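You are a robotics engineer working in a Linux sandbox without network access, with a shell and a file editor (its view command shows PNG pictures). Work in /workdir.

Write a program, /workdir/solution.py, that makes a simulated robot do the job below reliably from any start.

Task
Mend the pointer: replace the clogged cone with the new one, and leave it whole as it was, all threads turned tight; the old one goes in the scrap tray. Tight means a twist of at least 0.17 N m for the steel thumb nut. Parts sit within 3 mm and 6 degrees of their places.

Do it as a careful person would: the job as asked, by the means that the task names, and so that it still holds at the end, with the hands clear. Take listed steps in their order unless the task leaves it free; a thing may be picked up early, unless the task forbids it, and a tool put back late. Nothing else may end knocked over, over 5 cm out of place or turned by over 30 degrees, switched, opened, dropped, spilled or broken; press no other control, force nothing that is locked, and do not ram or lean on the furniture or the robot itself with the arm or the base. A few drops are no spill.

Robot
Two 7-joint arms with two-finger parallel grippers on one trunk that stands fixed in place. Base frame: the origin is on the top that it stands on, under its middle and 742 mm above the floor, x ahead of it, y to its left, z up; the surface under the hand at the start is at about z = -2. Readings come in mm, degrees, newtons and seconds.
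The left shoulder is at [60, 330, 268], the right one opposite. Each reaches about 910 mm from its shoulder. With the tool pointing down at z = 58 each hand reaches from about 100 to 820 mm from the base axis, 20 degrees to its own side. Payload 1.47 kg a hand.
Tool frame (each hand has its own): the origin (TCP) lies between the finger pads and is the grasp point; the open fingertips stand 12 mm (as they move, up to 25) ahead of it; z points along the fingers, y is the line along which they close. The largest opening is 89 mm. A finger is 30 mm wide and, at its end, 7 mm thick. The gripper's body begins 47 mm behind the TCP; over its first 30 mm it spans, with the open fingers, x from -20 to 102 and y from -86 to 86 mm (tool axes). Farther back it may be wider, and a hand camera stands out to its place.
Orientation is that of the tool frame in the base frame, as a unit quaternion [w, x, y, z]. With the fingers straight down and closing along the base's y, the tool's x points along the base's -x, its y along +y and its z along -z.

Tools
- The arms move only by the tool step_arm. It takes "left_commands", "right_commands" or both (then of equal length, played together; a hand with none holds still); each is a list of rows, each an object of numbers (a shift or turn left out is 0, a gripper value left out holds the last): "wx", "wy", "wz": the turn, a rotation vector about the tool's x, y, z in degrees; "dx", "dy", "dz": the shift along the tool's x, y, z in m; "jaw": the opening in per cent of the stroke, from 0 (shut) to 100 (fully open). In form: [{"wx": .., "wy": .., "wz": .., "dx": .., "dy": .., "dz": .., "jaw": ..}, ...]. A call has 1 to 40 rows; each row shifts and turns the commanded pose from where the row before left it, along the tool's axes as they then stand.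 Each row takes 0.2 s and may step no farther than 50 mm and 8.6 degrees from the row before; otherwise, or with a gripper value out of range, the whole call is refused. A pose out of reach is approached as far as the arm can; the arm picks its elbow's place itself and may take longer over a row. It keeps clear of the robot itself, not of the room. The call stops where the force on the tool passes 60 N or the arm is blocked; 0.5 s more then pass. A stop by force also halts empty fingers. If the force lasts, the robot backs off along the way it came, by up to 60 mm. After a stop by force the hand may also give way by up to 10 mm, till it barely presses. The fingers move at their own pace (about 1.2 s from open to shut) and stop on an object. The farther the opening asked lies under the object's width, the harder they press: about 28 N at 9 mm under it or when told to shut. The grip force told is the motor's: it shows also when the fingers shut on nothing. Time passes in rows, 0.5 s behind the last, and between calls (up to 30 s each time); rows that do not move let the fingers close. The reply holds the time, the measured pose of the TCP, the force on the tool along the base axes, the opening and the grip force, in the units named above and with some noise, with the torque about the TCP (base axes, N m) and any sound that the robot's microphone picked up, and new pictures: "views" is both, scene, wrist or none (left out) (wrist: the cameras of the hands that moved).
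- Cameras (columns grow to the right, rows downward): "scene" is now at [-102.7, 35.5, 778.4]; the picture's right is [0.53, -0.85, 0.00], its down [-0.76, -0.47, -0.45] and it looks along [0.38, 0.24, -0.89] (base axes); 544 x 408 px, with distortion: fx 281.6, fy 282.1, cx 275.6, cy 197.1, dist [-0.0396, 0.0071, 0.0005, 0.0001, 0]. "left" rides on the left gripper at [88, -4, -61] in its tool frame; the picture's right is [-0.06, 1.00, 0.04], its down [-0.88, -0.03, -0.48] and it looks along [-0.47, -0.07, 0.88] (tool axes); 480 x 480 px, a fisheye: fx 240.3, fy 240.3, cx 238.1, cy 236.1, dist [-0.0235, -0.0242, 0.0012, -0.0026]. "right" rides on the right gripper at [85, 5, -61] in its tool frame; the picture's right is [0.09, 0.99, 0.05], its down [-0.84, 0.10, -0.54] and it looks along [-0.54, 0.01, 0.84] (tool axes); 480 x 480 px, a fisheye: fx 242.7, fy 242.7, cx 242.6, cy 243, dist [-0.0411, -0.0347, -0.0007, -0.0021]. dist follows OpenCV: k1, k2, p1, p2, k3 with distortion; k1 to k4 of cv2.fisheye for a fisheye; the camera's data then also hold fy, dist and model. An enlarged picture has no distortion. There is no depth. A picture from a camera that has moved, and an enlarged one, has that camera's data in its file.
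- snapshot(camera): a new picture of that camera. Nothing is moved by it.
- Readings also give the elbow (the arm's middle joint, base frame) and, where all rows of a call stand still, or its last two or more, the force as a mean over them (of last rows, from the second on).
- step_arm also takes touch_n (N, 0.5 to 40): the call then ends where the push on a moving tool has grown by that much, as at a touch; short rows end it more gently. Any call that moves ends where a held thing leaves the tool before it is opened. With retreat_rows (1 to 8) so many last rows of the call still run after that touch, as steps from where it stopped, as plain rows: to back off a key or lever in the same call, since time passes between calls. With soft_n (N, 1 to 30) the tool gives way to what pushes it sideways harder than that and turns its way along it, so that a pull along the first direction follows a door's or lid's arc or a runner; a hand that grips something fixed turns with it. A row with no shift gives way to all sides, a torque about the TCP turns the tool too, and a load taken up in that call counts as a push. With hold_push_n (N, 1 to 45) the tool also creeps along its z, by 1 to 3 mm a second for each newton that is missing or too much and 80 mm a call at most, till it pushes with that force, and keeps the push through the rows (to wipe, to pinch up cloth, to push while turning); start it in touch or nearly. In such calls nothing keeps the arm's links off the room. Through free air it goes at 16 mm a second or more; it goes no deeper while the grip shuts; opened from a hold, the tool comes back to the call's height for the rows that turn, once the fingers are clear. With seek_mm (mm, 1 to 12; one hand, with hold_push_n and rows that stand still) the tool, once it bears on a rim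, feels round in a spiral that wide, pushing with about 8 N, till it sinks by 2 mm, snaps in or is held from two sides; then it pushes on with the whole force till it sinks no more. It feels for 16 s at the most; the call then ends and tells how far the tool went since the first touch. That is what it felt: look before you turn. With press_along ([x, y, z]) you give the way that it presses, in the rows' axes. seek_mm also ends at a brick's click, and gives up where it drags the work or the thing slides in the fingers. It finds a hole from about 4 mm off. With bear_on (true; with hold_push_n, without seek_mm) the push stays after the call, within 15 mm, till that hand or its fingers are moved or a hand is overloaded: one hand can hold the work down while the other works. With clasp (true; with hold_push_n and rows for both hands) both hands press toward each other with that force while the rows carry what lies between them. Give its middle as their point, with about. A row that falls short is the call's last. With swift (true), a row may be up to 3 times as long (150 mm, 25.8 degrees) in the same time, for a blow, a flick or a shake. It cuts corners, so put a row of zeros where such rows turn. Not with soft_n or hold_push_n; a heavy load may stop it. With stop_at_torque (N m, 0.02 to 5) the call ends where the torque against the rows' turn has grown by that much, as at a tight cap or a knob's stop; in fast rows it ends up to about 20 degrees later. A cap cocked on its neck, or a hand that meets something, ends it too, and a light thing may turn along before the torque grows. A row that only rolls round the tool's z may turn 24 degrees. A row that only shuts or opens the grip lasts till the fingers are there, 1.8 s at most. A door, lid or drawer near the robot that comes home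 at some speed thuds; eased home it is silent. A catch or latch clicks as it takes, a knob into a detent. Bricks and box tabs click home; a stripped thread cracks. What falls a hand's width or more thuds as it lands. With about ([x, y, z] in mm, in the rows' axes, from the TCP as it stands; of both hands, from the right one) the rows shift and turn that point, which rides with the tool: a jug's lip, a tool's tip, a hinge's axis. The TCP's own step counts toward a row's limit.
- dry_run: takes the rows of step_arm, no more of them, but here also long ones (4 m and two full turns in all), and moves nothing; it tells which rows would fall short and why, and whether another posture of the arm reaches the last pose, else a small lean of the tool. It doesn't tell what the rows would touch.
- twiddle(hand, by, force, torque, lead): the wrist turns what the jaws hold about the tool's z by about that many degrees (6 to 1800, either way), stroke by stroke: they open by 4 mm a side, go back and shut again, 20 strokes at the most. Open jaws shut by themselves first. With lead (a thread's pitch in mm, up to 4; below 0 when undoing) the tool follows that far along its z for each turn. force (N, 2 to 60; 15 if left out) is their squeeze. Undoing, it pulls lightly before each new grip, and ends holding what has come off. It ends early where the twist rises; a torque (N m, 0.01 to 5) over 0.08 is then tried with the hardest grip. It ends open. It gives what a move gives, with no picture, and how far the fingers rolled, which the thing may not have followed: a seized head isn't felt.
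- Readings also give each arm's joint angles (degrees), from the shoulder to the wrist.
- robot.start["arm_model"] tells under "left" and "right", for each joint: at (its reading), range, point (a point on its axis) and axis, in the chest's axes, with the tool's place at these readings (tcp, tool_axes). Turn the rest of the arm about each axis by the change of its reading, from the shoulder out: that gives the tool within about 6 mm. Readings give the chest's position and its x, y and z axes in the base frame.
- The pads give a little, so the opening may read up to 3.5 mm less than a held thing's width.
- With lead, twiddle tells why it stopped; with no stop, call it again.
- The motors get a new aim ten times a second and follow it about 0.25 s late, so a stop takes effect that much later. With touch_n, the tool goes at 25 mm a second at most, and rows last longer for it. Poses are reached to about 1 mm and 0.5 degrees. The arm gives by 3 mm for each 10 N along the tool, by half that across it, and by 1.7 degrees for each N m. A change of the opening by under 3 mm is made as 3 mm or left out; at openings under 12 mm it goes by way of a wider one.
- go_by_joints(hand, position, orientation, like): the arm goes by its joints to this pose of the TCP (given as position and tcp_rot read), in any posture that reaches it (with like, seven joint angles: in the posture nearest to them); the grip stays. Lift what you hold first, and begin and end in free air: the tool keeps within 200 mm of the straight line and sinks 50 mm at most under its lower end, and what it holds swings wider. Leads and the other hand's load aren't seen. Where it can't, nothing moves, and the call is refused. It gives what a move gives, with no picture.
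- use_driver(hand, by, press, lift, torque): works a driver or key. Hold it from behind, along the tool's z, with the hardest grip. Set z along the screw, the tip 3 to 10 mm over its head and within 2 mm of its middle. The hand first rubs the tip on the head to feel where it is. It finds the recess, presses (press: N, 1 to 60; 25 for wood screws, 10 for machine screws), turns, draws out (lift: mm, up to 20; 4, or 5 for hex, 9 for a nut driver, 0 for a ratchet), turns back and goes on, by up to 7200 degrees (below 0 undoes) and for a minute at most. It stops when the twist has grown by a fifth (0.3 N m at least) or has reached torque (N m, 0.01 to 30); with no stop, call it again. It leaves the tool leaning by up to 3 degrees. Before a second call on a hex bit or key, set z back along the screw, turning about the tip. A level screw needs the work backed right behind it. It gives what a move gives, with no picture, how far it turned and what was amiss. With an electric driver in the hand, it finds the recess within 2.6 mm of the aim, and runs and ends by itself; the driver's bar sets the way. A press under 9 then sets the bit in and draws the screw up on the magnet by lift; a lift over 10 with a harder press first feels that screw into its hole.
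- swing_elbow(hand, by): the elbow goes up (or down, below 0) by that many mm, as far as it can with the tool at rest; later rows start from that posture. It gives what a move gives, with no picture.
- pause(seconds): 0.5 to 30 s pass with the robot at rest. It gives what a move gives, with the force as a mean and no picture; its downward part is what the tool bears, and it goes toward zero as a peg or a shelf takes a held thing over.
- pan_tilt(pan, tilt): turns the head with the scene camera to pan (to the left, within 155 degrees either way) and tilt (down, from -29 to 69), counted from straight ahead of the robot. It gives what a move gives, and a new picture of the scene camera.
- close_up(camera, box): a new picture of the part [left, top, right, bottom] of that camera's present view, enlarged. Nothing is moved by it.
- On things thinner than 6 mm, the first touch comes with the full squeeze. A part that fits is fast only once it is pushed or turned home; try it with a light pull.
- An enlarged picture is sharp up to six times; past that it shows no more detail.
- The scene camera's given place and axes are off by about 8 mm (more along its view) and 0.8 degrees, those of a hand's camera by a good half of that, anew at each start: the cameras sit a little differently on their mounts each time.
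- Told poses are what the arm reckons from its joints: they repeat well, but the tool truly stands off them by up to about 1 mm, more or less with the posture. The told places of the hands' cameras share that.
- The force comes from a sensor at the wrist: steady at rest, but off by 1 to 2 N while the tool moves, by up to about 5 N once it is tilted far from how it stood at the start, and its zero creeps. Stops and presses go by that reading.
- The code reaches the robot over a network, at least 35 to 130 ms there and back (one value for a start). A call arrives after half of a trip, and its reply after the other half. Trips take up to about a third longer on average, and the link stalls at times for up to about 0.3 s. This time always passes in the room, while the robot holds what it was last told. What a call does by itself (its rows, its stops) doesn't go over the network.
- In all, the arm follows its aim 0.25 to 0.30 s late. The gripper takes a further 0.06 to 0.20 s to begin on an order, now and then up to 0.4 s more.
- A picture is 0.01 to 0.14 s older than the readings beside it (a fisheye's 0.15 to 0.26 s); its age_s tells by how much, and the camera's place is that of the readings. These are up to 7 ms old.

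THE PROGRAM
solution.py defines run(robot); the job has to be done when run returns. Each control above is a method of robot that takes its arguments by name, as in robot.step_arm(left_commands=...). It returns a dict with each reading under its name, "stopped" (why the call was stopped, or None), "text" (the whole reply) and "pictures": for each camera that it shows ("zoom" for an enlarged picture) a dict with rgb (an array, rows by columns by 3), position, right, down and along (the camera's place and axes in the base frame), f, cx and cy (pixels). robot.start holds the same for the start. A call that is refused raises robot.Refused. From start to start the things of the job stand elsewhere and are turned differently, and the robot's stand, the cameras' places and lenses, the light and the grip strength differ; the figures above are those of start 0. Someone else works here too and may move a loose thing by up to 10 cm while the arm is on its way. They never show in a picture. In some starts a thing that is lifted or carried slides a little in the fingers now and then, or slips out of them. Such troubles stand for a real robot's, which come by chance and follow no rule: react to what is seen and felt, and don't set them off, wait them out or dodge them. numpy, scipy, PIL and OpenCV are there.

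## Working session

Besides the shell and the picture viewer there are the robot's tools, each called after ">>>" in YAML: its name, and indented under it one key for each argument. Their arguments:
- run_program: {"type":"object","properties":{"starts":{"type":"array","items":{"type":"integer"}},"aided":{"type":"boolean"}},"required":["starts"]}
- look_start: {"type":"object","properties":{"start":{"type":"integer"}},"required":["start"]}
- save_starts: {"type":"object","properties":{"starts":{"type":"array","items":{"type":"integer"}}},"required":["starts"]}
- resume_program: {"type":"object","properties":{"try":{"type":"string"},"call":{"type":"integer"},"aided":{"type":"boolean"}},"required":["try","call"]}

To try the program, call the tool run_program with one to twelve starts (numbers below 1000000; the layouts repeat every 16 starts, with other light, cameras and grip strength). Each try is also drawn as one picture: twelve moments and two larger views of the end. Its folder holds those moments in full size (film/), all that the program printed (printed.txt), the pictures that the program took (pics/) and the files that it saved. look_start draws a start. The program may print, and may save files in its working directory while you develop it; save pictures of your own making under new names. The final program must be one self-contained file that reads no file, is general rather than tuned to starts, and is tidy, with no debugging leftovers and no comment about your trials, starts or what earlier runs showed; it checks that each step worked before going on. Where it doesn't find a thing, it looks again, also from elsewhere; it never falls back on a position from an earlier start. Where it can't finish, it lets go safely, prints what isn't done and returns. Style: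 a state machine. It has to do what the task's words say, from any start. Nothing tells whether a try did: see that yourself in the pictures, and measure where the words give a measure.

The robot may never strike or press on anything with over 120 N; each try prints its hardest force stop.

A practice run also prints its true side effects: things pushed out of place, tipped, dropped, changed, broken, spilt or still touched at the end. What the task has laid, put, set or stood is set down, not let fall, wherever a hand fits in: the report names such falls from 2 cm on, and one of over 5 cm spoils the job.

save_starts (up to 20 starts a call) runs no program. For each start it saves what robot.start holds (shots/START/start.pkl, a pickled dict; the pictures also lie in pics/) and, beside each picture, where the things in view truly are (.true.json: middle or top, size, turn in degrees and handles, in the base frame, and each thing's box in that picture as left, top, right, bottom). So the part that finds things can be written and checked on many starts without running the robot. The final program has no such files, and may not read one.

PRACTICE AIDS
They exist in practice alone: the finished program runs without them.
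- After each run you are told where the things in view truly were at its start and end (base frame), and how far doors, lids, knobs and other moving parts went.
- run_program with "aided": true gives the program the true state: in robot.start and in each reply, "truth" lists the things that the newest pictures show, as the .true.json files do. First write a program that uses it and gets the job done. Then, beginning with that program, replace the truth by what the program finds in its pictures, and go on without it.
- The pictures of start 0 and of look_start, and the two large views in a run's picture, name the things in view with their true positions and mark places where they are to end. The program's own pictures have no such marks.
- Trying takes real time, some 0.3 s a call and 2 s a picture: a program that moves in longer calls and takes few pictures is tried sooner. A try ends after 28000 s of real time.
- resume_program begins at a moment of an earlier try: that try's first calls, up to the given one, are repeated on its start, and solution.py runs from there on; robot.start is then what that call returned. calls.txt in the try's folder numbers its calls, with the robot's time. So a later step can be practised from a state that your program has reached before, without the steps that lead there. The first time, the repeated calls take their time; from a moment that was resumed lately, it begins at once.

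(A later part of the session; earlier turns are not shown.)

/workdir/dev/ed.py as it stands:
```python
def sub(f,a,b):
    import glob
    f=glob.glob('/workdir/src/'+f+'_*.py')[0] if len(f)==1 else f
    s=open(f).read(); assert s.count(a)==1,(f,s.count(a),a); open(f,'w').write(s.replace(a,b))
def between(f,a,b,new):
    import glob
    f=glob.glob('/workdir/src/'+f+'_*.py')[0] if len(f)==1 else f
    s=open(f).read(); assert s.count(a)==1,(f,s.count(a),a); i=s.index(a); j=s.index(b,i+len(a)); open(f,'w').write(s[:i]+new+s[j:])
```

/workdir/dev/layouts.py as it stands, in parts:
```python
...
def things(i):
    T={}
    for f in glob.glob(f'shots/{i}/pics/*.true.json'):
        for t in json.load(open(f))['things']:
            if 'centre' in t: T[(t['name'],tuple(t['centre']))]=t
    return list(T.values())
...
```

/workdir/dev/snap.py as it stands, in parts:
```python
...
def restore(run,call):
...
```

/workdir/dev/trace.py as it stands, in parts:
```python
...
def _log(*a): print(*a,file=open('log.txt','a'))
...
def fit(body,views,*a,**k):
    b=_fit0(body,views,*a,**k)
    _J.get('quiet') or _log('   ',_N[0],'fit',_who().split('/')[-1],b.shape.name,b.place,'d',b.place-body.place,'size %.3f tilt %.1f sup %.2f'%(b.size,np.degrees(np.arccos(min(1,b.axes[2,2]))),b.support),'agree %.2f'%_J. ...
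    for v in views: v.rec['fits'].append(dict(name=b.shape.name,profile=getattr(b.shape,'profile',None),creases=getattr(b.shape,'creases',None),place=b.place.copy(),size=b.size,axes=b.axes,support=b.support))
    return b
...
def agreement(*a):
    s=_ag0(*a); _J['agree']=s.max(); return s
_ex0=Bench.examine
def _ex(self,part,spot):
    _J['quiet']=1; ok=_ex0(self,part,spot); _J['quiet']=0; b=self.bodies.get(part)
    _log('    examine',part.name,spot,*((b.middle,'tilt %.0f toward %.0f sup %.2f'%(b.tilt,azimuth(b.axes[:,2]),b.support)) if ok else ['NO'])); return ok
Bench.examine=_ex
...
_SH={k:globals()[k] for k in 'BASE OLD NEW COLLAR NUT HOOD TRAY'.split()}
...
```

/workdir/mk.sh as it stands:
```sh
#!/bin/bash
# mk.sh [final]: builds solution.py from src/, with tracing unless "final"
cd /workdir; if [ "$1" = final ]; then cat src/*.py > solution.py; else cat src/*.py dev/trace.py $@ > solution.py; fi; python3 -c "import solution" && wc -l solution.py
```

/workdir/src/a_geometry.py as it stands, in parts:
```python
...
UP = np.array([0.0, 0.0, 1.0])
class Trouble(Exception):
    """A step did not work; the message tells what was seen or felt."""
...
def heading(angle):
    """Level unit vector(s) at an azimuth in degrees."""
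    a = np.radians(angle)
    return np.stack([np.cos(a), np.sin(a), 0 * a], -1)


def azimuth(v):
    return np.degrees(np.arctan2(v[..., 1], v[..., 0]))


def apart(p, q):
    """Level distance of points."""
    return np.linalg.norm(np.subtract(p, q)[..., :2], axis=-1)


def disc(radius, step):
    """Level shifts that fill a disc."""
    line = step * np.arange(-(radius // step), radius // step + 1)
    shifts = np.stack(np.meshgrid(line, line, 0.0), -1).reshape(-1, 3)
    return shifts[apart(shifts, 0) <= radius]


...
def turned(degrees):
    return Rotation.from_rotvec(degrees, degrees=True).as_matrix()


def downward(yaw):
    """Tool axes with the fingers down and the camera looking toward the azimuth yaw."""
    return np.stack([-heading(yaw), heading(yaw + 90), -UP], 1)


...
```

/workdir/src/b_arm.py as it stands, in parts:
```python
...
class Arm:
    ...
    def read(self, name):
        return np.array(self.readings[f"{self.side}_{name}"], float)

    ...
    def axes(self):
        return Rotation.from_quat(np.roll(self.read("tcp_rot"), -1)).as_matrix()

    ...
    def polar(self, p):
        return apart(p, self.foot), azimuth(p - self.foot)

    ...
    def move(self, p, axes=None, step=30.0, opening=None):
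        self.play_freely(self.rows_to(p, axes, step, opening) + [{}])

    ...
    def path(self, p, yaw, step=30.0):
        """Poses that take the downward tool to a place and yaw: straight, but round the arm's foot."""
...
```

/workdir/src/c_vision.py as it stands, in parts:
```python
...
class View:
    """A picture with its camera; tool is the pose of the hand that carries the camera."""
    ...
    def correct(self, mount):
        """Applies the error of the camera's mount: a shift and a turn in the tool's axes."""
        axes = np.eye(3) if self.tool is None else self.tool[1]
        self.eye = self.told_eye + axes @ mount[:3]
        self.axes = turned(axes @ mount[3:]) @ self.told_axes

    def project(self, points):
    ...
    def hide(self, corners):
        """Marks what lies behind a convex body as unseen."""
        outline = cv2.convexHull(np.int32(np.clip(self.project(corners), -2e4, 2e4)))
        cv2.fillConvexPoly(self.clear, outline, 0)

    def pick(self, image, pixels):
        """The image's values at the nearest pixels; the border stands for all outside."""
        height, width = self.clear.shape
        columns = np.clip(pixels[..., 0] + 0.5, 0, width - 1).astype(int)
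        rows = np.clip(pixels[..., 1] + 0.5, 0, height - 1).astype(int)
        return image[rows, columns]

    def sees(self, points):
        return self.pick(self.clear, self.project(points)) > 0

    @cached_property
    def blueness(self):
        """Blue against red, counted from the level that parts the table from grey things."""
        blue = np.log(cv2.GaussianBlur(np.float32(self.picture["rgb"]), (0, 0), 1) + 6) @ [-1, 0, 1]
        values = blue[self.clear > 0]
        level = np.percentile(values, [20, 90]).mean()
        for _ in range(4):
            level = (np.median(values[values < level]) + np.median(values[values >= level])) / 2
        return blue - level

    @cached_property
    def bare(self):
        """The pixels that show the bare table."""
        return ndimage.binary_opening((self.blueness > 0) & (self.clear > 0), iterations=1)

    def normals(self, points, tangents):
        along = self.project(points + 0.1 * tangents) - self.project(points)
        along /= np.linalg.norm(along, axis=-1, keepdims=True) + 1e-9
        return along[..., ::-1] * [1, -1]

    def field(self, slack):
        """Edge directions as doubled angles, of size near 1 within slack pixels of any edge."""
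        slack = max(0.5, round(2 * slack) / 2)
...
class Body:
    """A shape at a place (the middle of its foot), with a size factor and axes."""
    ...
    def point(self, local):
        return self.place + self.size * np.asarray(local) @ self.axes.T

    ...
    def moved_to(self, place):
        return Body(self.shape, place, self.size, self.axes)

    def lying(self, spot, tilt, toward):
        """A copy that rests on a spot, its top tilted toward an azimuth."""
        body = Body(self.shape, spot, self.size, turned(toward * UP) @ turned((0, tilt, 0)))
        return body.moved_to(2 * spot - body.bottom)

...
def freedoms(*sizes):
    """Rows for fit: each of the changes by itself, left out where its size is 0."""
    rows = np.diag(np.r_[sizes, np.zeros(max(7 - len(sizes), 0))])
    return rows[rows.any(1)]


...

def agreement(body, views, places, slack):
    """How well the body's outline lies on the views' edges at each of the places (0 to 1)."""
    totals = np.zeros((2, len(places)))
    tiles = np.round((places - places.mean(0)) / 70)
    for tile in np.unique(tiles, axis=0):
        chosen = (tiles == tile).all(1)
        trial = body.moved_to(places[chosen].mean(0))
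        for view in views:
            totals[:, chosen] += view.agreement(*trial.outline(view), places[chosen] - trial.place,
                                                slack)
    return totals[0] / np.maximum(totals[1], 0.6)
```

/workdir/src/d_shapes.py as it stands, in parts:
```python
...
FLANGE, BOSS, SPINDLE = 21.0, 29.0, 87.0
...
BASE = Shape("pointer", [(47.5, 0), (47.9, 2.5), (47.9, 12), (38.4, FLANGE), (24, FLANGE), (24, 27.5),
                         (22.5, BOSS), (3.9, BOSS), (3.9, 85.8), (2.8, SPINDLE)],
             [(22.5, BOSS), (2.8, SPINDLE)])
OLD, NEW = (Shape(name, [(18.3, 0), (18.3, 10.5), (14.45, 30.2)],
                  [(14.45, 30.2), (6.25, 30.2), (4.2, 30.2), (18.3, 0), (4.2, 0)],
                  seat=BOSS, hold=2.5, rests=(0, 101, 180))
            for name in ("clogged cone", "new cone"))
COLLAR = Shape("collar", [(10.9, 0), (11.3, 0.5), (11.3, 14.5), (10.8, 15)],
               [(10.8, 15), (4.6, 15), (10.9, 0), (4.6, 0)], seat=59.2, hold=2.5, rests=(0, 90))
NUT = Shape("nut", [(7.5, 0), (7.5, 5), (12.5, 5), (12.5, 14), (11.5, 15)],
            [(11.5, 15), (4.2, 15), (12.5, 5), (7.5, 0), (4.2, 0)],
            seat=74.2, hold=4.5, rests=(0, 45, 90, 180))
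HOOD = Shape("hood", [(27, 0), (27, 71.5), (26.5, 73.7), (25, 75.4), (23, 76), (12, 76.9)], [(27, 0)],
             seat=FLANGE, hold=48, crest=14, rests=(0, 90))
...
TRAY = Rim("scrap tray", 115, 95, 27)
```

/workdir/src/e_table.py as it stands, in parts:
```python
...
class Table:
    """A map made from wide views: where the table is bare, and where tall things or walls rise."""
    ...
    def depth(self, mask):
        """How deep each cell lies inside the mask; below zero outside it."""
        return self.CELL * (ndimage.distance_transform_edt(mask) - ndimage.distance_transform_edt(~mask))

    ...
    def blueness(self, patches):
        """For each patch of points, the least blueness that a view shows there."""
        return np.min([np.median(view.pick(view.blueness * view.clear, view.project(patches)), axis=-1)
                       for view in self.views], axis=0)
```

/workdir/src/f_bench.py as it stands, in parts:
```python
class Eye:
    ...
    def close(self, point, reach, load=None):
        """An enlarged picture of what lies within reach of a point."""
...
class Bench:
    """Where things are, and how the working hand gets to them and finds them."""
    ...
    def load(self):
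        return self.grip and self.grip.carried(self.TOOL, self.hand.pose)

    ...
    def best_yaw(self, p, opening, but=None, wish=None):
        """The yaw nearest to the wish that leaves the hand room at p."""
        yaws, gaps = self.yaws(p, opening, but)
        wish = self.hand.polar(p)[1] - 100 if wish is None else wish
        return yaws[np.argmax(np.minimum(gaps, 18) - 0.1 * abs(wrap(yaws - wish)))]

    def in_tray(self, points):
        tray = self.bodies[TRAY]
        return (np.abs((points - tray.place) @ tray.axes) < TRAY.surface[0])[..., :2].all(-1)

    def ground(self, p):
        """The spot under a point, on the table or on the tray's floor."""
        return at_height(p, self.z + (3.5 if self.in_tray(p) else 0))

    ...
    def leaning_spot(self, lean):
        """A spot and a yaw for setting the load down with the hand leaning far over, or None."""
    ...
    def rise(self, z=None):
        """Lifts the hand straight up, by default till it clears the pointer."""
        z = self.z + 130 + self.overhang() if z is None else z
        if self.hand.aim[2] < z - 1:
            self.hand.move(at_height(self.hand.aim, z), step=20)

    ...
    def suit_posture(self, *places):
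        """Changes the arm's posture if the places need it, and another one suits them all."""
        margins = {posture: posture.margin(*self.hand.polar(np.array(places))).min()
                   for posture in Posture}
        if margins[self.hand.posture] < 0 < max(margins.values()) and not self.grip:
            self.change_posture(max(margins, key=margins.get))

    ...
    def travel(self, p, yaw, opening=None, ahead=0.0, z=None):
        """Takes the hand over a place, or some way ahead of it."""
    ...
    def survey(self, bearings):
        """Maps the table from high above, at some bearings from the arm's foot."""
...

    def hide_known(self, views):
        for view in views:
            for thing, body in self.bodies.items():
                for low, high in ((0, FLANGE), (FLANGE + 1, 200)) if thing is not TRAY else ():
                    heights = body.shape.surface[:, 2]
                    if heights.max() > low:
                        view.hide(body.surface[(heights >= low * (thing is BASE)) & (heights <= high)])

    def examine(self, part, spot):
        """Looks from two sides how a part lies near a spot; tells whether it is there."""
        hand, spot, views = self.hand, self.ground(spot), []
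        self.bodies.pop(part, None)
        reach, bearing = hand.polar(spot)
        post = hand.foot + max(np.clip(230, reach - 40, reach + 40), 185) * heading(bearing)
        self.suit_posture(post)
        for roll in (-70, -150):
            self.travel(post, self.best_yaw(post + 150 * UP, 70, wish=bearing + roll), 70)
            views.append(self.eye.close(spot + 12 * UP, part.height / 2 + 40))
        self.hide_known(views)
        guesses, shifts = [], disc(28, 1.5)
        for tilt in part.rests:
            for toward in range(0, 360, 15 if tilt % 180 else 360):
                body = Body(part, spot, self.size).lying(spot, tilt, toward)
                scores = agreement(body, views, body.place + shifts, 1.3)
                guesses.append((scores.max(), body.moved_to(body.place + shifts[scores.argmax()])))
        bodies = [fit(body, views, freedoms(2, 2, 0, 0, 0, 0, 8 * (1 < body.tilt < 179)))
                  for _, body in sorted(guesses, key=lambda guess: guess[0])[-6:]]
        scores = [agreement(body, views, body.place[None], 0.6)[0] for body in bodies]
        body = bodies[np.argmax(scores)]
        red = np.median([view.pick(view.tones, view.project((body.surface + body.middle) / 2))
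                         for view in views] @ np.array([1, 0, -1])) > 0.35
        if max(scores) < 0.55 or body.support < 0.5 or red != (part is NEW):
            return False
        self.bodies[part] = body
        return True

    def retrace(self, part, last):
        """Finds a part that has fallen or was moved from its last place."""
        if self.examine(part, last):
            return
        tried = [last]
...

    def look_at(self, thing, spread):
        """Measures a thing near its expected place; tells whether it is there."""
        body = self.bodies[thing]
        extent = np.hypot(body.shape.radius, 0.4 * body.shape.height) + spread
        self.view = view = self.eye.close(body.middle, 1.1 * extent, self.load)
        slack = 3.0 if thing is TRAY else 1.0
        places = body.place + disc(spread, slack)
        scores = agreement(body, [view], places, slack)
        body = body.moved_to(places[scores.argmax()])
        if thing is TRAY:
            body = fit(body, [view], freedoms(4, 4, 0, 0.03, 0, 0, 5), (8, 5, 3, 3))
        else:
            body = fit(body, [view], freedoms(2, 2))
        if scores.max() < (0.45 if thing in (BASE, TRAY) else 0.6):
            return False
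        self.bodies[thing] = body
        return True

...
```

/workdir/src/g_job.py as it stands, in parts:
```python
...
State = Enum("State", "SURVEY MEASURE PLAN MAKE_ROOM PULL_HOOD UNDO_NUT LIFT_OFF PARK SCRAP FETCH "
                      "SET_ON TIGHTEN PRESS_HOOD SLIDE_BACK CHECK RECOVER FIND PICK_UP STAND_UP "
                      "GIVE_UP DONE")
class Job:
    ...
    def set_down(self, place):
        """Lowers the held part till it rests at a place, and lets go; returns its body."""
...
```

View /tmp/m.png

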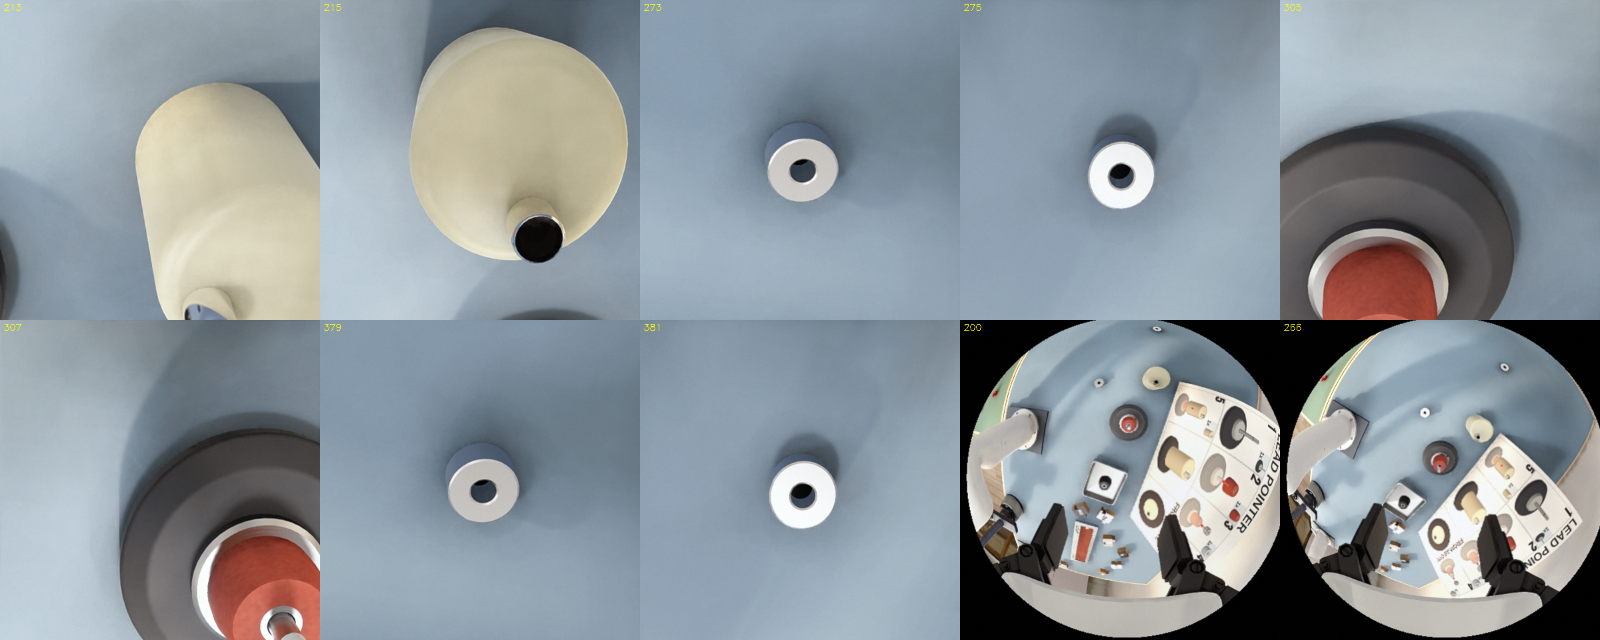

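```bash
cd /workdir && cat > /tmp/e.py <<'E'
exec(open('dev/ed.py').read())
between('c','''    @cached_property
    def blueness''','''    @cached_property
    def bare''','''    @cached_property
    def blue(self):
        """Blue against red."""
        return np.log(cv2.GaussianBlur(np.float32(self.picture["rgb"]), (0, 0), 1) + 6) @ [-1, 0, 1]

    @cached_property
    def level(self):
        """The blue that parts the table from grey things."""
        values = self.blue[self.clear > 0]
        level = np.percentile(values, [20, 90]).mean()
        for _ in range(4):
            level = (np.median(values[values < level]) + np.median(values[values >= level])) / 2
        return level

''')
sub('c','(self.blueness > 0) &','(self.blue > self.level) &')
sub('e','''np.median(view.pick(view.blueness * view.clear, view.project(patches)), axis=-1)
                       for view in self.views], axis=0)''','''np.median(view.pick((view.blue - view.level) * view.clear, view.project(patches)),
                                 axis=-1) for view in self.views], axis=0)''')
sub('c','def agreement(body, views, places, slack):','def agreement(body, views, places, slack, least_seen=0.6):')
sub('c','''    return totals[0] / np.maximum(totals[1], 0.6)
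''','''    return totals[0] / np.maximum(totals[1], least_seen)


def presence(body, views, places):
    """For each of the places, the share of the body that shows something other than bare table."""
    inner = (body.surface + body.middle) / 2 - body.place + places[:, None]
    seen, bare = np.sum([[view.pick(layer, view.project(inner)).mean(1)
                          for layer in (view.clear, view.bare)] for view in views], axis=0)
    return (seen - bare) / np.maximum(seen, 1)
''')
between('f','    def hide_known','    def look_at','''    def hide_known(self, views):
        """Marks what lies behind the known things as unseen."""
        for thing, body in self.bodies.items():
            local = body.shape.surface
            surface = body.point(local + 2 * heading(azimuth(local)))
            upper = (local[:, 2] > FLANGE) | (apart(local, 0) < 30) | (thing is not BASE)
            for view in views if thing is not TRAY else ():
                view.hide(surface[upper])
                view.hide(surface[local[:, 2] <= FLANGE])

    def identify(self, part, spot, views):
        """The part as it best fits the views near a spot, in any way that it can lie; or None."""
        guesses, shifts = [], disc(28, 1.5)
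        for tilt in part.rests:
            for toward in range(0, 360, 15 if tilt % 180 else 360):
                body = Body(part, spot, self.size).lying(spot, tilt, toward)
                scores = agreement(body, views, body.place + shifts, 1.3, 1.3)
                guesses.append((scores.max() + (tilt == 0),
                                body.moved_to(body.place + shifts[scores.argmax()])))
        bodies = [fit(body, views, freedoms(2, 2, 0, 0, 0, 0, 8 * (1 < body.tilt < 179)))
                  for _, body in sorted(guesses, key=lambda guess: guess[0])[-7:]]
        scores = [agreement(body, views, body.place[None], 0.6, 1.3)[0] + body.support
                  for body in bodies]
        body = bodies[np.argmax(scores)]
        red = np.median([view.pick(view.blue, view.project((body.surface + body.middle) / 2))
                         for view in views]) < views[0].level - 0.6
        DEBUG(locals())
        there = max(scores) > 1 and presence(body, views, body.place[None])[0] > 0.3
        return body if there and (part is HOOD or red == (part is NEW)) else None

    def examine(self, part, spot):
        """Looks from two sides how a part lies near a spot; tells whether it is there."""
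        hand, spot, views = self.hand, self.ground(spot), []
        self.bodies.pop(part, None)
        reach, bearing = hand.polar(spot)
        post = hand.foot + max(np.clip(230, reach - 40, reach + 40), 185) * heading(bearing)
        self.suit_posture(post)
        for roll in (-70, -150):
            self.travel(post, self.best_yaw(post + 150 * UP, 70, wish=bearing + roll), 70)
            views.append(self.eye.close(spot + 12 * UP, part.height / 2 + 40))
            views[-1].level = self.table.views[0].level
        self.hide_known(views)
        body = self.identify(part, spot, views)
        if body:
            self.bodies[part] = body
        return body is not None

    def suspects(self, part, last):
        """Places on the map where a lost part may be, and how likely each one is."""
        table, body = self.table, Body(part, last, self.size)
        self.hide_known(table.views)
        reach = apart(table.cells, self.hand.foot)
        places = table.cells[((table.depth(self.ever_bare) > -8) | self.in_tray(table.cells))
                             & (reach > 90) & (reach < 620)]
        places = places[presence(body, table.views, places) > 0.15]
        scores = (agreement(body, table.views, places, 3.0, 1.0)
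                  * np.minimum(presence(body, table.views, places), 0.6))
        return places, scores / (1 + (apart(places, last) / 250) ** 2)

    def retrace(self, part, last):
        """Finds a part that has fallen or was moved from its last place."""
        if self.examine(part, last):
            return
        for bearings in self.SURVEYS:
            self.survey(bearings)
            places, scores = self.suspects(part, last)
            for _ in range(3):
                spot = places[scores.argmax()]
                scores[apart(places, spot) < 22] = 0
                if self.examine(part, spot):
                    return
        raise Trouble(f"the {part.name} is not found")

''')
sub('dev/trace.py','_ex0=Bench.examine','''def DEBUG(l):
    b=l['body']; o=sorted(zip(l['scores'],l['bodies']),key=lambda x:-x[0]); alt=next(((s,x) for s,x in o if x.axes[:,2]@b.axes[:,2]<0.8),(0,b))
    _J['dbg']='score %.2f sup %.2f pres %.2f red %d tilt %.0f alt %.2f/%.0f'%(max(l['scores']),b.support,presence(b,l['views'],b.place[None])[0],l['red'],b.tilt,alt[0],alt[1].tilt)
    for v in l['views']: v.rec.update(part=[k for k,x in _SH.items() if x is l['part']][0],spot=l['spot'],level=v.level,clear=cv2.imencode('.png',v.clear)[1])
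_ex0=Bench.examine''')
sub('dev/trace.py',"'tilt %.0f toward %.0f sup %.2f'%(b.tilt,azimuth(b.axes[:,2]),b.support)) if ok else ['NO']))","'toward %.0f'%(azimuth(b.axes[:,2]))) if ok else ['NO']),_J['dbg'])")
E
python3 /tmp/e.py; cat > /tmp/t.py <<'E'
exec(open('dev/snap.py').read())
sys.path.insert(0,'dev'); from data import load
import time
S._J['quiet']=1
def view_of(e):
    v=View(e['pic'],(e['p'],e['R'])); v.correct(e['mount']); v.clear=cv2.imdecode(e['clear'],0); v.rec={'fits':[]}; return v
job=restore('040_start6',193); b=job.bench
D={e['n']:e for e in load('runs/040_start6')}
for ns in ((200,202,204),(260,262,264,266)):
    b.table=Table([view_of(D[n]) for n in ns],b.z); b.ever_bare|=b.table.room>0; t=time.time()
    p,s=b.suspects(COLLAR,np.array([289,630,b.z])); print(time.time()-t,[round(v.level,2) for v in b.table.views])
    for _ in range(3):
        q=p[s.argmax()]; print(q,s.max()); s[apart(p,q)<22]=0
for n,spot in ((213,(365,525)),(273,(335,715)),(305,(340,455)),(379,(335,715))):
    vs=[view_of(D[k]) for k in (n,n+2)]
    for v in vs: v.level=b.table.views[0].level
    b.hide_known(vs); t=time.time(); r=b.identify(COLLAR,np.array([*spot,b.z]),vs); print(n,r and r.place,S._J['dbg'],time.time()-t)
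E
python3 /tmp/t.py
```

```text
0.9038197994232178 [np.float64(0.06), np.float64(0.03), np.float64(0.02)]
[355.   530.    -6.37] 0.1033487960196238
[445.   560.    -6.37] 0.06874271595716308
[345.   250.    -6.37] 0.057960312878720076
1.2593765258789062 [np.float64(0.01), np.float64(0.03), np.float64(0.04), np.float64(0.07)]
[335.   715.    -6.37] 0.4224555439657636
[345.   250.    -6.37] 0.06704155678243406
[445.   560.    -6.37] 0.054161998477143834
213 None score 0.36 sup 0.19 pres 0.00 red 0 tilt 90 alt 0.33/90 0.5378627777099609
273 [336.4  716.97  -6.37] score 1.23 sup 0.46 pres 0.77 red 0 tilt 0 alt 0.64/90 0.5302751064300537
305 None score 1.06 sup 0.56 pres 0.00 red 0 tilt 90 alt 0.99/90 0.5479011535644531
379 [336.75 716.96  -6.37] score 1.56 sup 0.70 pres 0.78 red 0 tilt 0 alt 0.68/90 0.5405459403991699
```

```bash
cd /workdir && cat > /tmp/e.py <<'E'
exec(open('dev/ed.py').read())
sub('f','''        for bearings in self.SURVEYS:
            self.survey(bearings)
            places, scores = self.suspects(part, last)''','''        for bearings in self.SURVEYS:
            self.survey(sorted([*bearings, np.clip(self.hand.polar(last)[1] - 10, -80, 45)]))
            places, scores = self.suspects(part, last)''')
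E
python3 /tmp/e.py; cat > dev/tip.py <<'E'
# lays parts on their sides once
_TIPPED=set()
def _tip(name):
    f=getattr(Job,name)
    def g(self):
        bench,hand,part=self.bench,self.hand,self.bench.grip.shape
        if part in _TIPPED or part not in TIPS: return f(self)
        _TIPPED.add(part); over=turned((0,70,0)); bench.rise(); found=bench.leaning_spot(over); _log('INJECT tip',part.name,found)
        if not found: return f(self)
        spot,yaw=found; bench.travel(spot,yaw); hand.move(hand.aim,downward(yaw)@over); bench.stray=self.set_down(spot); return State.RECOVER
    g.__code__=g.__code__.replace(co_name='_t'); setattr(Job,name,g)
for _n in ('park','scrap','set_on'): _tip(_n)
TIPS=[NUT,COLLAR,OLD,NEW,HOOD]
E
./mk.sh dev/tip.py
```

```text
1823 solution.py
```

>>> run_program:
  starts: [2,3,9]
  aided: true

```text
start 2: the program ran to its end; ended at 937 s after 497 calls; force stops 1, the hardest at 79 N; side effects: none; picture: runs/041_start2/film.png
truly, at the start (base frame, mm): new cone middle [439.0, 402.0, 7.0], turned 175.0 degrees; pointer hood middle [367.0, 259.0, 59.0], turned -117.0 degrees; scrap tray top [406.0, 104.0, -5.0], turned -117.0 degrees; tone block middle [417.0, -28.0, 2.0], turned -99.0 degrees; scrap tray middle [406.0, 104.0, 4.0], turned -117.0 degrees; leaflet middle [642.0, 166.0, 122.0], turned -107.0 degrees; tone block middle [294.0, -17.0, 2.0], turned -58.0 degrees; tone block middle [457.0, -148.0, 2.0], turned -50.0 degrees; pointer base middle [367.0, 259.0, 36.0], turned -117.0 degrees; tone block middle [337.0, -286.0, 2.0], turned 149.0 degrees; tone scale frame middle [252.0, -238.0, -1.0], turned -103.0 degrees
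truly, at the end (base frame, mm): pointer hood middle [367.0, 258.0, 59.0], turned -116.0 degrees; clogged cone middle [409.0, 108.0, 12.0], turned -76.0 degrees; scrap tray top [406.0, 104.0, -5.0], turned -117.0 degrees; scrap tray middle [406.0, 104.0, 4.0], turned -117.0 degrees; pointer base middle [367.0, 258.0, 36.0], turned -117.0 degrees; tone block middle [417.0, -28.0, 2.0], turned -99.0 degrees; tone block middle [294.0, -17.0, 2.0], turned -58.0 degrees; leaflet middle [642.0, 166.0, 122.0], turned -107.0 degrees; tone block middle [457.0, -148.0, 2.0], turned -50.0 degrees; tone block middle [337.0, -286.0, 2.0], turned 149.0 degrees; tone scale frame middle [252.0, -238.0, -1.0], turned -103.0 degrees; tone block middle [348.0, -423.0, 2.0], turned -72.0 degrees; tone block middle [229.0, -488.0, 2.0], turned -83.0 degrees
PARK: the nut did not come down where it should
RECOVER: the left hand cannot reach its aim
PARK: the left hand was stopped: stopped in row 10 (left hand): the force on the tool passed its limit at 79 N (the readings are from after the stop); the commanded pose is now the measured one
The nut is tightened with 0.27 N m.
The pointer is mended, and the clogged cone is in the scrap tray.

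start 3: the program ran to its end; ended at 1075 s after 588 calls; force stops 0; side effects: none; picture: runs/041_start3/film.png
truly, at the start (base frame, mm): new cone middle [345.0, 342.0, 8.0], turned -133.0 degrees; pointer hood middle [307.0, 186.0, 61.0], turned -104.0 degrees; scrap tray top [270.0, 43.0, -4.0], turned -80.0 degrees; leaflet middle [506.0, 164.0, 118.0], turned -98.0 degrees; tone block middle [374.0, -83.0, 4.0], turned -167.0 degrees; tone block middle [423.0, -192.0, 4.0], turned -7.0 degrees; pointer base middle [307.0, 186.0, 38.0], turned -104.0 degrees; scrap tray middle [270.0, 43.0, 5.0], turned -80.0 degrees; tone block middle [248.0, -76.0, 4.0], turned -100.0 degrees
truly, at the end (base frame, mm): new cone middle [308.0, 188.0, 38.0], turned -29.0 degrees; pointer hood middle [308.0, 188.0, 61.0], turned -105.0 degrees; clogged cone middle [272.0, 33.0, 13.0], turned 148.0 degrees; scrap tray top [270.0, 43.0, -4.0], turned -80.0 degrees; scrap tray middle [270.0, 43.0, 5.0], turned -80.0 degrees; pointer base middle [308.0, 188.0, 38.0], turned -105.0 degrees; tone block middle [248.0, -76.0, 4.0], turned -100.0 degrees; tone block middle [374.0, -83.0, 4.0], turned -167.0 degrees; leaflet middle [506.0, 164.0, 118.0], turned -98.0 degrees; tone block middle [423.0, -192.0, 4.0], turned -7.0 degrees; tone block middle [328.0, -304.0, 4.0], turned 179.0 degrees; tone scale frame middle [236.0, -289.0, 0.0], turned -97.0 degrees; tone block middle [388.0, -458.0, 4.0], turned -53.0 degrees
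PARK: the collar did not come down where it should
SET_ON: the nut has tilted or slid in the fingers
The nut is tightened with 0.26 N m.
FETCH: the left hand cannot reach its aim
The pointer is mended, and the clogged cone is in the scrap tray.

start 9: the program ran to its end; ended at 1094 s after 562 calls; force stops 0; side effects: none; picture: runs/041_start9/film.png
truly, at the start (base frame, mm): new cone middle [244.0, 569.0, 8.0], turned 102.0 degrees; pointer hood middle [305.0, 377.0, 58.0], turned -72.0 degrees; scrap tray top [301.0, 241.0, -3.0], turned -105.0 degrees; leaflet middle [527.0, 439.0, 133.0], turned -96.0 degrees; tone block middle [444.0, -34.0, 5.0], turned 9.0 degrees; pointer base middle [305.0, 377.0, 36.0], turned -72.0 degrees; tone block middle [486.0, -101.0, 5.0], turned -153.0 degrees; tone block middle [386.0, 112.0, 5.0], turned -68.0 degrees; tone scale frame middle [323.0, -114.0, 1.0], turned -86.0 degrees; tone block middle [291.0, 110.0, 5.0], turned -51.0 degrees; tone block middle [482.0, -222.0, 5.0], turned -24.0 degrees; scrap tray middle [301.0, 241.0, 7.0], turned -105.0 degrees
truly, at the end (base frame, mm): new cone middle [307.0, 377.0, 37.0], turned -161.0 degrees; clamp collar middle [307.0, 377.0, 59.0], turned -73.0 degrees; steel thumb nut middle [307.0, 376.0, 73.0], turned -105.0 degrees; pointer hood middle [307.0, 376.0, 58.0], turned -73.0 degrees; clogged cone middle [303.0, 244.0, 14.0], turned -178.0 degrees; scrap tray top [301.0, 241.0, -3.0], turned -105.0 degrees; scrap tray middle [301.0, 241.0, 7.0], turned -105.0 degrees; pointer base middle [307.0, 376.0, 36.0], turned -72.0 degrees; tone block middle [291.0, 110.0, 5.0], turned -51.0 degrees; tone block middle [389.0, 110.0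, 5.0], turned -75.0 degrees; leaflet middle [532.0, 449.0, 133.0], turned -95.0 degrees; tone block middle [427.0, -307.0, 5.0], turned -88.0 degrees; tone block middle [482.0, -222.0, 5.0], turned -24.0 degrees; tone block middle [331.0, -371.0, 5.0], turned -43.0 degrees; tone block middle [444.0, -34.0, 5.0], turned 9.0 degrees; tone scale frame middle [323.0, -114.0, 1.0], turned -86.0 degrees
PARK: the collar did not come down where it should
FIND: go_by_joints was refused: it found no way there; nothing moved
FIND: go_by_joints was refused: it found no way there; nothing moved
FETCH: the new cone is no longer under the hand
FETCH: the new cone is not seen at its place
The nut is tightened with 0.29 N m.
The pointer is mended, and the clogged cone is in the scrap tray.
```

```bash
cd /workdir && cat > dev/ev <<'E'
#!/bin/bash
# ev RUN: events
awk '/^== /{if($2!="plan"&&$2!="recover") printf "%s%s ", $2, ($2~/find|pick|stand/?":"$3:""); next} /^ +examine|INJECT|TROUBLE/{print ""; print $0}' /workdir/runs/$1/log.txt | sed -E 's/ +/ /g; s/(\[[^]]*\]) \[/[/; s/([0-9]{2,})\.[0-9]*/\1/g; s/array//; s/ red [01]//; s/examine //; s/ sup [0-9.]*//' | grep -v '^ *$' | cut -c1-${2:-130}
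E
chmod +x dev/ev; dev/ev 041_start2; dev/ev 041_start3; dev/ev 041_start9
```

```text
survey measure pull_hood park 
INJECT tip hood (([275 , 180 , -8.8]), np.float64(-154))
find:72 
 hood [280 181 18] toward -155 score 1.84 pres 1.00 tilt 90 alt 1.41/90
pick_up:80 stand_up:91 find:103 
 hood [270 176 30] toward 0 score 1.87 pres 0.99 tilt 0 alt 0.50/90
undo_nut lift_off park 
INJECT tip nut (([335 , 420 , -8.8]), np.float64(-71))
!! TROUBLE the nut did not come down where it should
!! TROUBLE the left hand cannot reach its aim
park lift_off park 
INJECT tip collar (([320 , 405 , -8.8]), np.float64(-73))
!! TROUBLE the left hand was stopped: stopped in row 10 (left hand): the force on the tool passed its limit at 79 N (the readings 
park lift_off scrap 
INJECT tip clogged cone (([485 , 285 , -8.8]), np.float64(-306))
find:227 
 clogged cone [487 289 8.71] toward 60 score 1.38 pres 1.00 tilt 101 alt 0.72/101
pick_up:231 scrap find:245 
 clogged cone [409 107 12] toward 47 score 1.22 pres 1.00 tilt 101 alt 0.74/101
fetch set_on 
INJECT tip new cone (([455 , 345 , -8.8]), np.float64(-267))
find:271 
 new cone [453 348 8.71] toward 92 score 1.47 pres 1.00 tilt 101 alt 0.81/101
pick_up:275 stand_up:282 find:294 
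 new cone [451 345 6.68] toward 0 score 1.92 pres 0.89 tilt 0 alt 0.99/180
fetch set_on fetch set_on fetch set_on tighten fetch set_on park fetch set_on press_hood check 
 clogged cone [409 107 12] toward 45 score 1.28 pres 1.00 tilt 101 alt 0.90/101
survey measure pull_hood park 
INJECT tip hood (([155 , -75 , -7.79]), np.float64(-166))
find:75 
 hood [153 -79 20] toward -168 score 1.79 pres 1.00 tilt 90 alt 1.40/90
pick_up:79 stand_up:86 find:98 
 hood [152 -79 32 ] toward 0 score 1.80 pres 0.94 tilt 0 alt 0.46/90
undo_nut lift_off park 
INJECT tip nut (([395 , 390 , -7.79]), np.float64(-289))
find:160 
 nut [393 395 5.21] toward 72 score 1.31 pres 0.98 tilt 90 alt 0.72/45
pick_up:164 stand_up:171 find:183 
 nut [394 404 0.01] toward 0 score 1.58 pres 0.80 tilt 0 alt 0.92/45
lift_off park 
INJECT tip collar (([320 , 480 , -7.79]), np.float64(-90))
!! TROUBLE the collar did not come down where it should
park lift_off scrap 
INJECT tip clogged cone (([290 , 480 , -7.79]), np.float64(-86))
find:240 
 clogged cone [292 474 9.98] toward -88 score 1.23 pres 0.88 tilt 101 alt 0.88/101
pick_up:248 scrap find:266 
 clogged cone [272 32 13] toward 27 score 1.20 pres 1.00 tilt 101 alt 0.70/101
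fetch set_on 
INJECT tip new cone (([290 , 465 , -7.79]), np.float64(-89))
find:292 
 new cone [293 458 9.98] toward -91 score 1.36 pres 1.00 tilt 101 alt 0.83/101
pick_up:300 stand_up:311 find:323 
 new cone [305 474 7.91] toward 0 score 1.92 pres 0.89 tilt 0 alt 1.01/180
fetch set_on fetch set_on fetch set_on 
!! TROUBLE the nut has tilted or slid in the fingers
set_on park fetch set_on tighten fetch 
!! TROUBLE the left hand cannot reach its aim
fetch set_on press_hood check 
 clogged cone [271 32 13] toward 27 score 1.11 pres 1.00 tilt 101 alt 0.80/101
survey measure pull_hood park 
INJECT tip hood (([185 , 105 , -6.17]), np.float64(-120))
find:75 
 hood [193 99 20] toward -121 score 1.61 pres 1.00 tilt 90 alt 1.33/90
pick_up:83 stand_up:94 find:107 
 hood [195 96 31] toward 0 score 1.70 pres 0.96 tilt 0 alt 0.46/90
undo_nut lift_off park 
INJECT tip nut (([440 , 165 , -6.17]), np.float64(-143))
find:170 
 nut [439 158 6.02] toward -149 score 1.14 pres 0.96 tilt 90 alt 0.71/45
pick_up:174 stand_up:185 find:197 
 nut [439 149 1.14] toward 0 score 1.71 pres 0.78 tilt 0 alt 0.99/45
lift_off park 
INJECT tip collar (([170 , 570 , -6.17]), np.float64(5.376435213836388))
!! TROUBLE the collar did not come down where it should
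park lift_off scrap 
INJECT tip clogged cone (([170 , 570 , -6.17]), np.float64(5.376435213836388))
find:252 
!! TROUBLE go_by_joints was refused: it found no way there; nothing moved
find:259 
!! TROUBLE go_by_joints was refused: it found no way there; nothing moved
find:265 
 clogged cone [172 568 10 ] toward 1 score 1.39 pres 0.89 tilt 101 alt 0.81/101
pick_up:272 scrap find:290 
 clogged cone [303 242 14 ] toward 59 score 1.35 pres 1.00 tilt 101 alt 0.77/101
fetch 
!! TROUBLE the new cone is no longer under the hand
fetch 
!! TROUBLE the new cone is not seen at its place
find:313 
 new cone [244 568 -6.17] NO score 0.05 pres 0.00 tilt 101 alt 0.04/101
 new cone [170 593 8.56] toward 0 score 1.42 pres 0.87 tilt 0 alt 0.79/180
fetch set_on 
INJECT tip new cone (([125 , 630 , -6.17]), np.float64(-42))
find:355 
 new cone [136 624 10 ] toward -42 score 1.52 pres 1.00 tilt 101 alt 0.78/101
pick_up:359 stand_up:370 find:382 
 new cone [122 627 8.56] toward 0 score 1.68 pres 0.89 tilt 0 alt 0.95/180
fetch set_on fetch set_on fetch set_on tighten fetch set_on press_hood check 
 clogged cone [303 242 14 ] toward 59 score 1.34 pres 1.00 tilt 101 alt 0.75/101
```

```bash
cd /workdir && c(){ grep -vE "HOLD|TRUE|^==" runs/$1/log.txt | grep -m$3 -B$4 -E "$2" | sed -E 's/ +/ /g; s/ T-?0\.[0-9]* / /; s#[a-z_/]*/([a-z_]+/[a-z_]+) #\1 #; s/left hand out of reach, approached as far as the arm can//' | cut -c1-${5:-200}; echo; }; declare -f c > dev/c.sh; c 041_start2 TROUBLE 3 3; c 041_start9 "TROUBLE go_by" 1 3; c 041_start3 "TROUBLE the left" 1 2; grep -B1 "TRUE leaflet" runs/041_start9/log.txt | grep -v "^--" | tail -n +3| cut -c1-150 | head -8
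```

```text
157 t340 l move [335.9 419.9 60.7] y-72.1 F [-0.9 0.2 -0.5] w25.6 J [ -4 58 28 121 117 -92 8 325] 
158 t341 l set_down/move [342.7 402.4 61.1] y-71.7 F [ 7.5 9.2 13.7] T1.29 w25.6 J [ 0 58 26 117 120 -92 6 305] 
159 t342 l set_down/feel_to [343.4 401.9 62.3] y-71.4 F [3.3 2.2 5.5] w25.6 J [ 0 57 26 117 121 -91 5 307] TOUCH
!! TROUBLE the nut did not come down where it should
--
161 t345 l recover/move [341.6 400.5 90.8] y-72.0 F [-0.8 0.1 -0.5] w25.6 J [ 5 51 20 119 125 -89 0 285] 
162 t346 l rise/move [341.5 401. 149.3] y-72.1 F [-0.5 -0.2 -0.5] w25.6 J [ 10 40 14 122 130 -89 -8 274] 
163 t349 l recover/move [342.9 401.1 149.6] y-71.9 F [-0.1 0.5 -0.9] w25.6 J [-24 1 14 129 175 -49 -79 342] : row 9 (row 9: joint 5 at its end (1 is at the shoulder); short by 0.0 mm and 3.0 degrees)
!! TROUBLE the left hand cannot reach its aim
--
INJECT tip collar (array([320. , 405. , -8.8]), np.float64(-73.93538950531708))
187 t384 l travel/carry [318.6 404.4 57.6] y-74.2 F [-0.4 0.1 0. ] w23.6 J [-82 26 80 142 138 -40 -43 458] 
188 t387 l move [320.9 404.8 60.9] y-74.3 F [-0.3 -0.1 0.9] w23.6 J [ 1 54 26 125 120 -87 9 297] stopped in row 10 (left hand): the force on the tool passed its limit at 79 N (the readings are from af
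!! TROUBLE the left hand was stopped: stopped in row 10 (left hand): the force on the tool passed its limit at 79 N (the readings are from after the stop); the commanded pose is now the measured one

252 t517 l recover/move [182.9 570.7 149.1] y5.5 F [ 0.5 -0.4 -0.3] w54.7 J [ 88 40 -151 161 21 56 105 177] 
253 t520 l rise/move [182.5 570.5 329.7] y5.5 F [ 0.3 -0.1 -0.3] w54.7 J [ 85 45 -159 134 14 88 105 158] 
254 t526 l change_posture/sweep [273.9 117.1 330. ] y-134.8 F [ 0.5 -0.1 -0.4] w54.7 J [ 150 58 -137 127 35 100 48 186] 
!! TROUBLE go_by_joints was refused: it found no way there; nothing moved

536 t993 l straddle/move [148.9 -78.7 107. ] y-6.5 F [-0.6 0. -0.1] w74.3 J [175 -72 -81 131 -71 84 -59 300] 
537 t996 l straddle/feel_to [149.8 -78.2 69.1] y-6.4 F [-0.9 -0.1 -0.3] w74.3 J [175 -65 -90 133 -71 73 -60 298] : row 9 (row 9: joint 1 at its end (1 is at the shoulder); short by 5.0 mm and 0.0 degr
!! TROUBLE the left hand cannot reach its aim

      TRUE steel thumb nut [438.0, 164.0, 75.0] -164.0 0 [67.0, 82.0]
      TRUE leaflet [539.0, 436.0, 133.0] -93.0 0 [-7.0, 274.0]
      TRUE steel thumb nut [436.0, 146.0, 47.0] -24.0 78 [30.0, 64.0]
      TRUE leaflet [538.0, 438.0, 133.0] -93.0 0 [-7.0, 274.0]
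      TRUE steel thumb nut [454.0, 159.0, 53.0] 14.0 13 [41.0, 64.0]
      TRUE leaflet [537.0, 439.0, 133.0] -93.0 0 [-7.0, 274.0]
429 t846 l fetch/straddle/move [439.5 150.7  53.1] y-146.6 F [ 0.9 -0.1 -0.6] T0.02 w42.3 J [124 -71 -90 132 -76  76 108 530] 
      TRUE leaflet [538.0, 440.0, 133.0] -93.0 0 [-7.0, 274.0]
```

```bash
cd /workdir && grep -B28 "TROUBLE the nut has tilted" runs/041_start3/log.txt | grep -vE "TRUE (tone|leaf|poi|scr|clog)" | sed -E 's/ J \[[^]]*\]//; s/ +/ /g; s#[a-z_/]*/([a-z_]+/[a-z_]+) #\1 #' | cut -c1-130; grep "TRUE pointer base" runs/041_start3/log.txt | tail -3
```

```text
 393 fit check_grip nut [308.77 185.32 82.68] d [-0.1 0.07 0.11] size 1.043 tilt 0.3 sup 0.90 agree 0.81
394 t746 l set_on/move [308.4 186.3 115.9] y-130.3 F [-0.4 -0.4 -0.6] T0.00 w25.3 
 TRUE steel thumb nut [309.0, 187.0, 94.0] 35.0 0 [86.0, 102.0]
395 t746 l set_on/move [309.5 186.5 115.8] y-130.3 F [-0.4 -0.5 -0.6] T-0.02 w25.3 
 TRUE steel thumb nut [310.0, 187.0, 94.0] 35.0 0 [86.0, 102.0]
396 t749 l set_on/feel_to [309.8 185.9 112.7] y-130.3 F [-1. -0.5 0.3] T0.00 w25.3 TOUCH
 TRUE steel thumb nut [311.0, 186.0, 91.0] 35.0 0 [83.0, 99.0]
 397 fit check_grip nut [310.26 185.65 82.68] d [-0.25 0.12 0.11] size 1.043 tilt 0.3 sup 0.90 agree 0.80
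398 t750 l set_on/move [309.6 186.8 115.6] y-130.3 F [-0.4 -0.4 -0.8] T0.00 w25.3 
 TRUE steel thumb nut [310.0, 187.0, 94.0] 35.0 0 [86.0, 102.0]
399 t751 l set_on/move [308.4 187.2 115.5] y-130.3 F [-0.4 -0.4 -0.6] T0.00 w25.3 
 TRUE steel thumb nut [309.0, 188.0, 94.0] 35.0 0 [86.0, 102.0]
400 t753 l set_on/feel_to [308.8 186.8 112.6] y-130.3 F [-2.2 -0.6 9.7] T0.00 w25.3 
 TRUE steel thumb nut [309.0, 187.0, 91.0] 35.0 0 [83.0, 99.0]
401 t754 l set_on/feel_to [308.9 186.9 112.2] y-130.3 F [-0.7 -0.1 -0.7] T-0.01 w25.3 TOUCH
 TRUE steel thumb nut [310.0, 188.0, 91.0] 34.0 2 [82.0, 99.0]
 402 fit check_grip nut [309.36 186.14 82.53] d [-0.03 -0.46 0.35] size 1.043 tilt 2.7 sup 0.93 agree 0.78
403 t755 l set_on/move [308.5 187.1 116.4] y-130.3 F [-0.5 -0.3 -0.5] T0.00 w25.3 
 TRUE steel thumb nut [309.0, 188.0, 95.0] 34.0 2 [87.0, 104.0]
404 t756 l set_on/move [307.3 187.8 116.2] y-130.3 F [-0.5 -0.2 -0.8] T0.00 w25.3 
 TRUE steel thumb nut [308.0, 188.0, 95.0] 34.0 2 [86.0, 104.0]
405 t758 l set_on/feel_to [307.7 187.3 112.1] y-130.3 F [-2.5 0.7 7.5] T0.00 w25.3 
 TRUE steel thumb nut [308.0, 188.0, 91.0] 34.0 2 [82.0, 99.0]
406 t759 l set_on/feel_to [308. 187.2 112. ] y-130.3 F [-0.6 -0.5 -0.1] T0.00 w25.3 TOUCH
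 TRUE steel thumb nut [309.0, 188.0, 91.0] 35.0 3 [82.0, 99.0]
 407 fit check_grip nut [308.07 186.55 82.43] d [-0.39 0.11 -0.4 ] size 1.043 tilt 3.2 sup 0.94 agree 0.80
408 t760 l set_on/move [307.3 187.6 116.1] y-130.3 F [-0.3 -0.3 -0.9] T-0.01 w25.3 
 TRUE steel thumb nut [308.0, 188.0, 95.0] 34.0 3 [86.0, 104.0]
!! TROUBLE the nut has tilted or slid in the fingers
      TRUE pointer base [308.0, 187.0, 38.0] -104.0 0 [-8.0, 83.0]
      TRUE pointer base [308.0, 187.0, 38.0] -105.0 0 [-8.0, 83.0]
      TRUE pointer base [308.0, 188.0, 38.0] -105.0 0 [-8.0, 83.0]
```

```bash
cd /workdir && dev/l 041_start3 "^377 " 24 130 "TRUE (tone|leaf|scr|clog|pointer hood)"; cat > dev/so <<'E'
#!/usr/bin/env python3
# so PREFIX..: number of insertion attempts of each set_on
import sys,glob,re
for p in sys.argv[1:]:
  for d in sorted(glob.glob('/workdir/runs/%s*/log.txt'%p)):
    o=[]
    for blk in open(d).read().split('== '):
        if blk.startswith('set_on') and 'fit set_on' in blk:
            m=re.findall(r'fit check_grip (\w+)',blk); o.append('%s%d'%(m[0][:3],len(m)-1))
    print(d.split('/')[-2],*[x for x in o if x[-1]!='1'],end=' | ')
E
chmod +x dev/so; dev/so 037 038 040 041
```

```text
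377 t728 l travel/sweep [394.8 404.8 146.9] y-87.7 F [-0.4 -0.3 0. ] T0.00 w43.7 
 378 fit look_at nut [394.83 404.33 -7.79] d [-0.43 -0.22 0. ] size 1.040 tilt 0.0 sup 0.86 agree 0.93
379 t730 l straddle/move [395.5 403.7 52.7] y-87.7 F [-0.5 -0.4 -0.1] T0.00 w43.7 
 380 fit look_at nut [394.57 404.75 -7.79] d [-0.26 0.42 0. ] size 1.040 tilt 0.0 sup 0.95 agree 0.89
381 t731 l straddle/move [395.3 404.3 42.6] y-87.7 F [-0.6 -0.3 0. ] T0.00 w43.7 
382 t733 l straddle/feel_to [395.4 404.3 22. ] y-87.7 F [-0.5 -0.2 -0.1] T0.00 w43.7 
383 t734 l shut_on/set_jaws [395.4 404.4 22. ] y-87.7 F [-0.8 0. -0.2] T0.01 w25.3 
 TRUE steel thumb nut [395.0, 405.0, 0.0] 77.0 0 [-8.0, 8.0]
 384 fit clasp nut [395.71 404.41 -7.8 ] d [ 0.41 -0.37 0. ] size 1.043 tilt 0.0 sup 0.92 agree 0.89
== plan 384
== set_on 384
385 t739 l travel/carry [289.1 162.5 126.8] y-130.5 F [-0.6 -0.4 -0.5] T0.01 w25.3 
 TRUE steel thumb nut [290.0, 163.0, 105.0] 35.0 0 [97.0, 113.0]
 386 fit look_at pointer [308.68 185.96 -7.79] d [0.5 0.07 0. ] size 1.040 tilt 0.0 sup 0.58 agree 0.75
 387 fit check_grip nut [289.81 162.13 96.66] d [ 0.38 -0.19 0.16] size 1.043 tilt 0.3 sup 0.97 agree 0.80
 388 fit look_at pointer [308.46 185.89 -7.79] d [-0.22 -0.07 0. ] size 1.040 tilt 0.0 sup 0.48 agree 0.75
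 389 fit set_on spindle's tip [308.04 185.81 72.3 ] d [-0.42 -0.08 0. ] size 1.040 tilt 0.0 sup 0.76 agree 0.75
390 t741 l set_on/move [307.7 186.5 126.6] y-130.3 F [-0.7 -0.2 -0.5] T0.00 w25.3 
391 t742 l set_on/move [307.9 186.1 115.5] y-130.3 F [-0.6 -0.6 -0.5] T0.00 w25.3 
392 t744 l set_on/feel_to [308.2 185.7 112.7] y-130.3 F [-1.4 -0.7 0.5] T0.01 w25.3 TOUCH
 TRUE steel thumb nut [309.0, 186.0, 91.0] 35.0 0 [83.0, 99.0]
 393 fit check_grip nut [308.77 185.32 82.68] d [-0.1 0.07 0.11] size 1.043 tilt 0.3 sup 0.90 agree 0.81
394 t746 l set_on/move [308.4 186.3 115.9] y-130.3 F [-0.4 -0.4 -0.6] T0.00 w25.3 
 TRUE steel thumb nut [309.0, 187.0, 94.0] 35.0 0 [86.0, 102.0]
037_start1 new17 | 037_start11 | 037_start3 | 037_start5 col10 | 037_start7 col2 nut4 | 038_start1 | 038_start11 col2 | 038_start12 | 038_start21 nut2 | 038_start3 | 040_start0 col3 | 040_start1 col4 | 040_start10 | 040_start13 nut6 | 040_start14 | 040_start15 | 040_start2 | 040_start4 | 040_start6 col4 | 040_start9 | 041_start2 | 041_start3 col3 nut4 | 041_start9 | 
```

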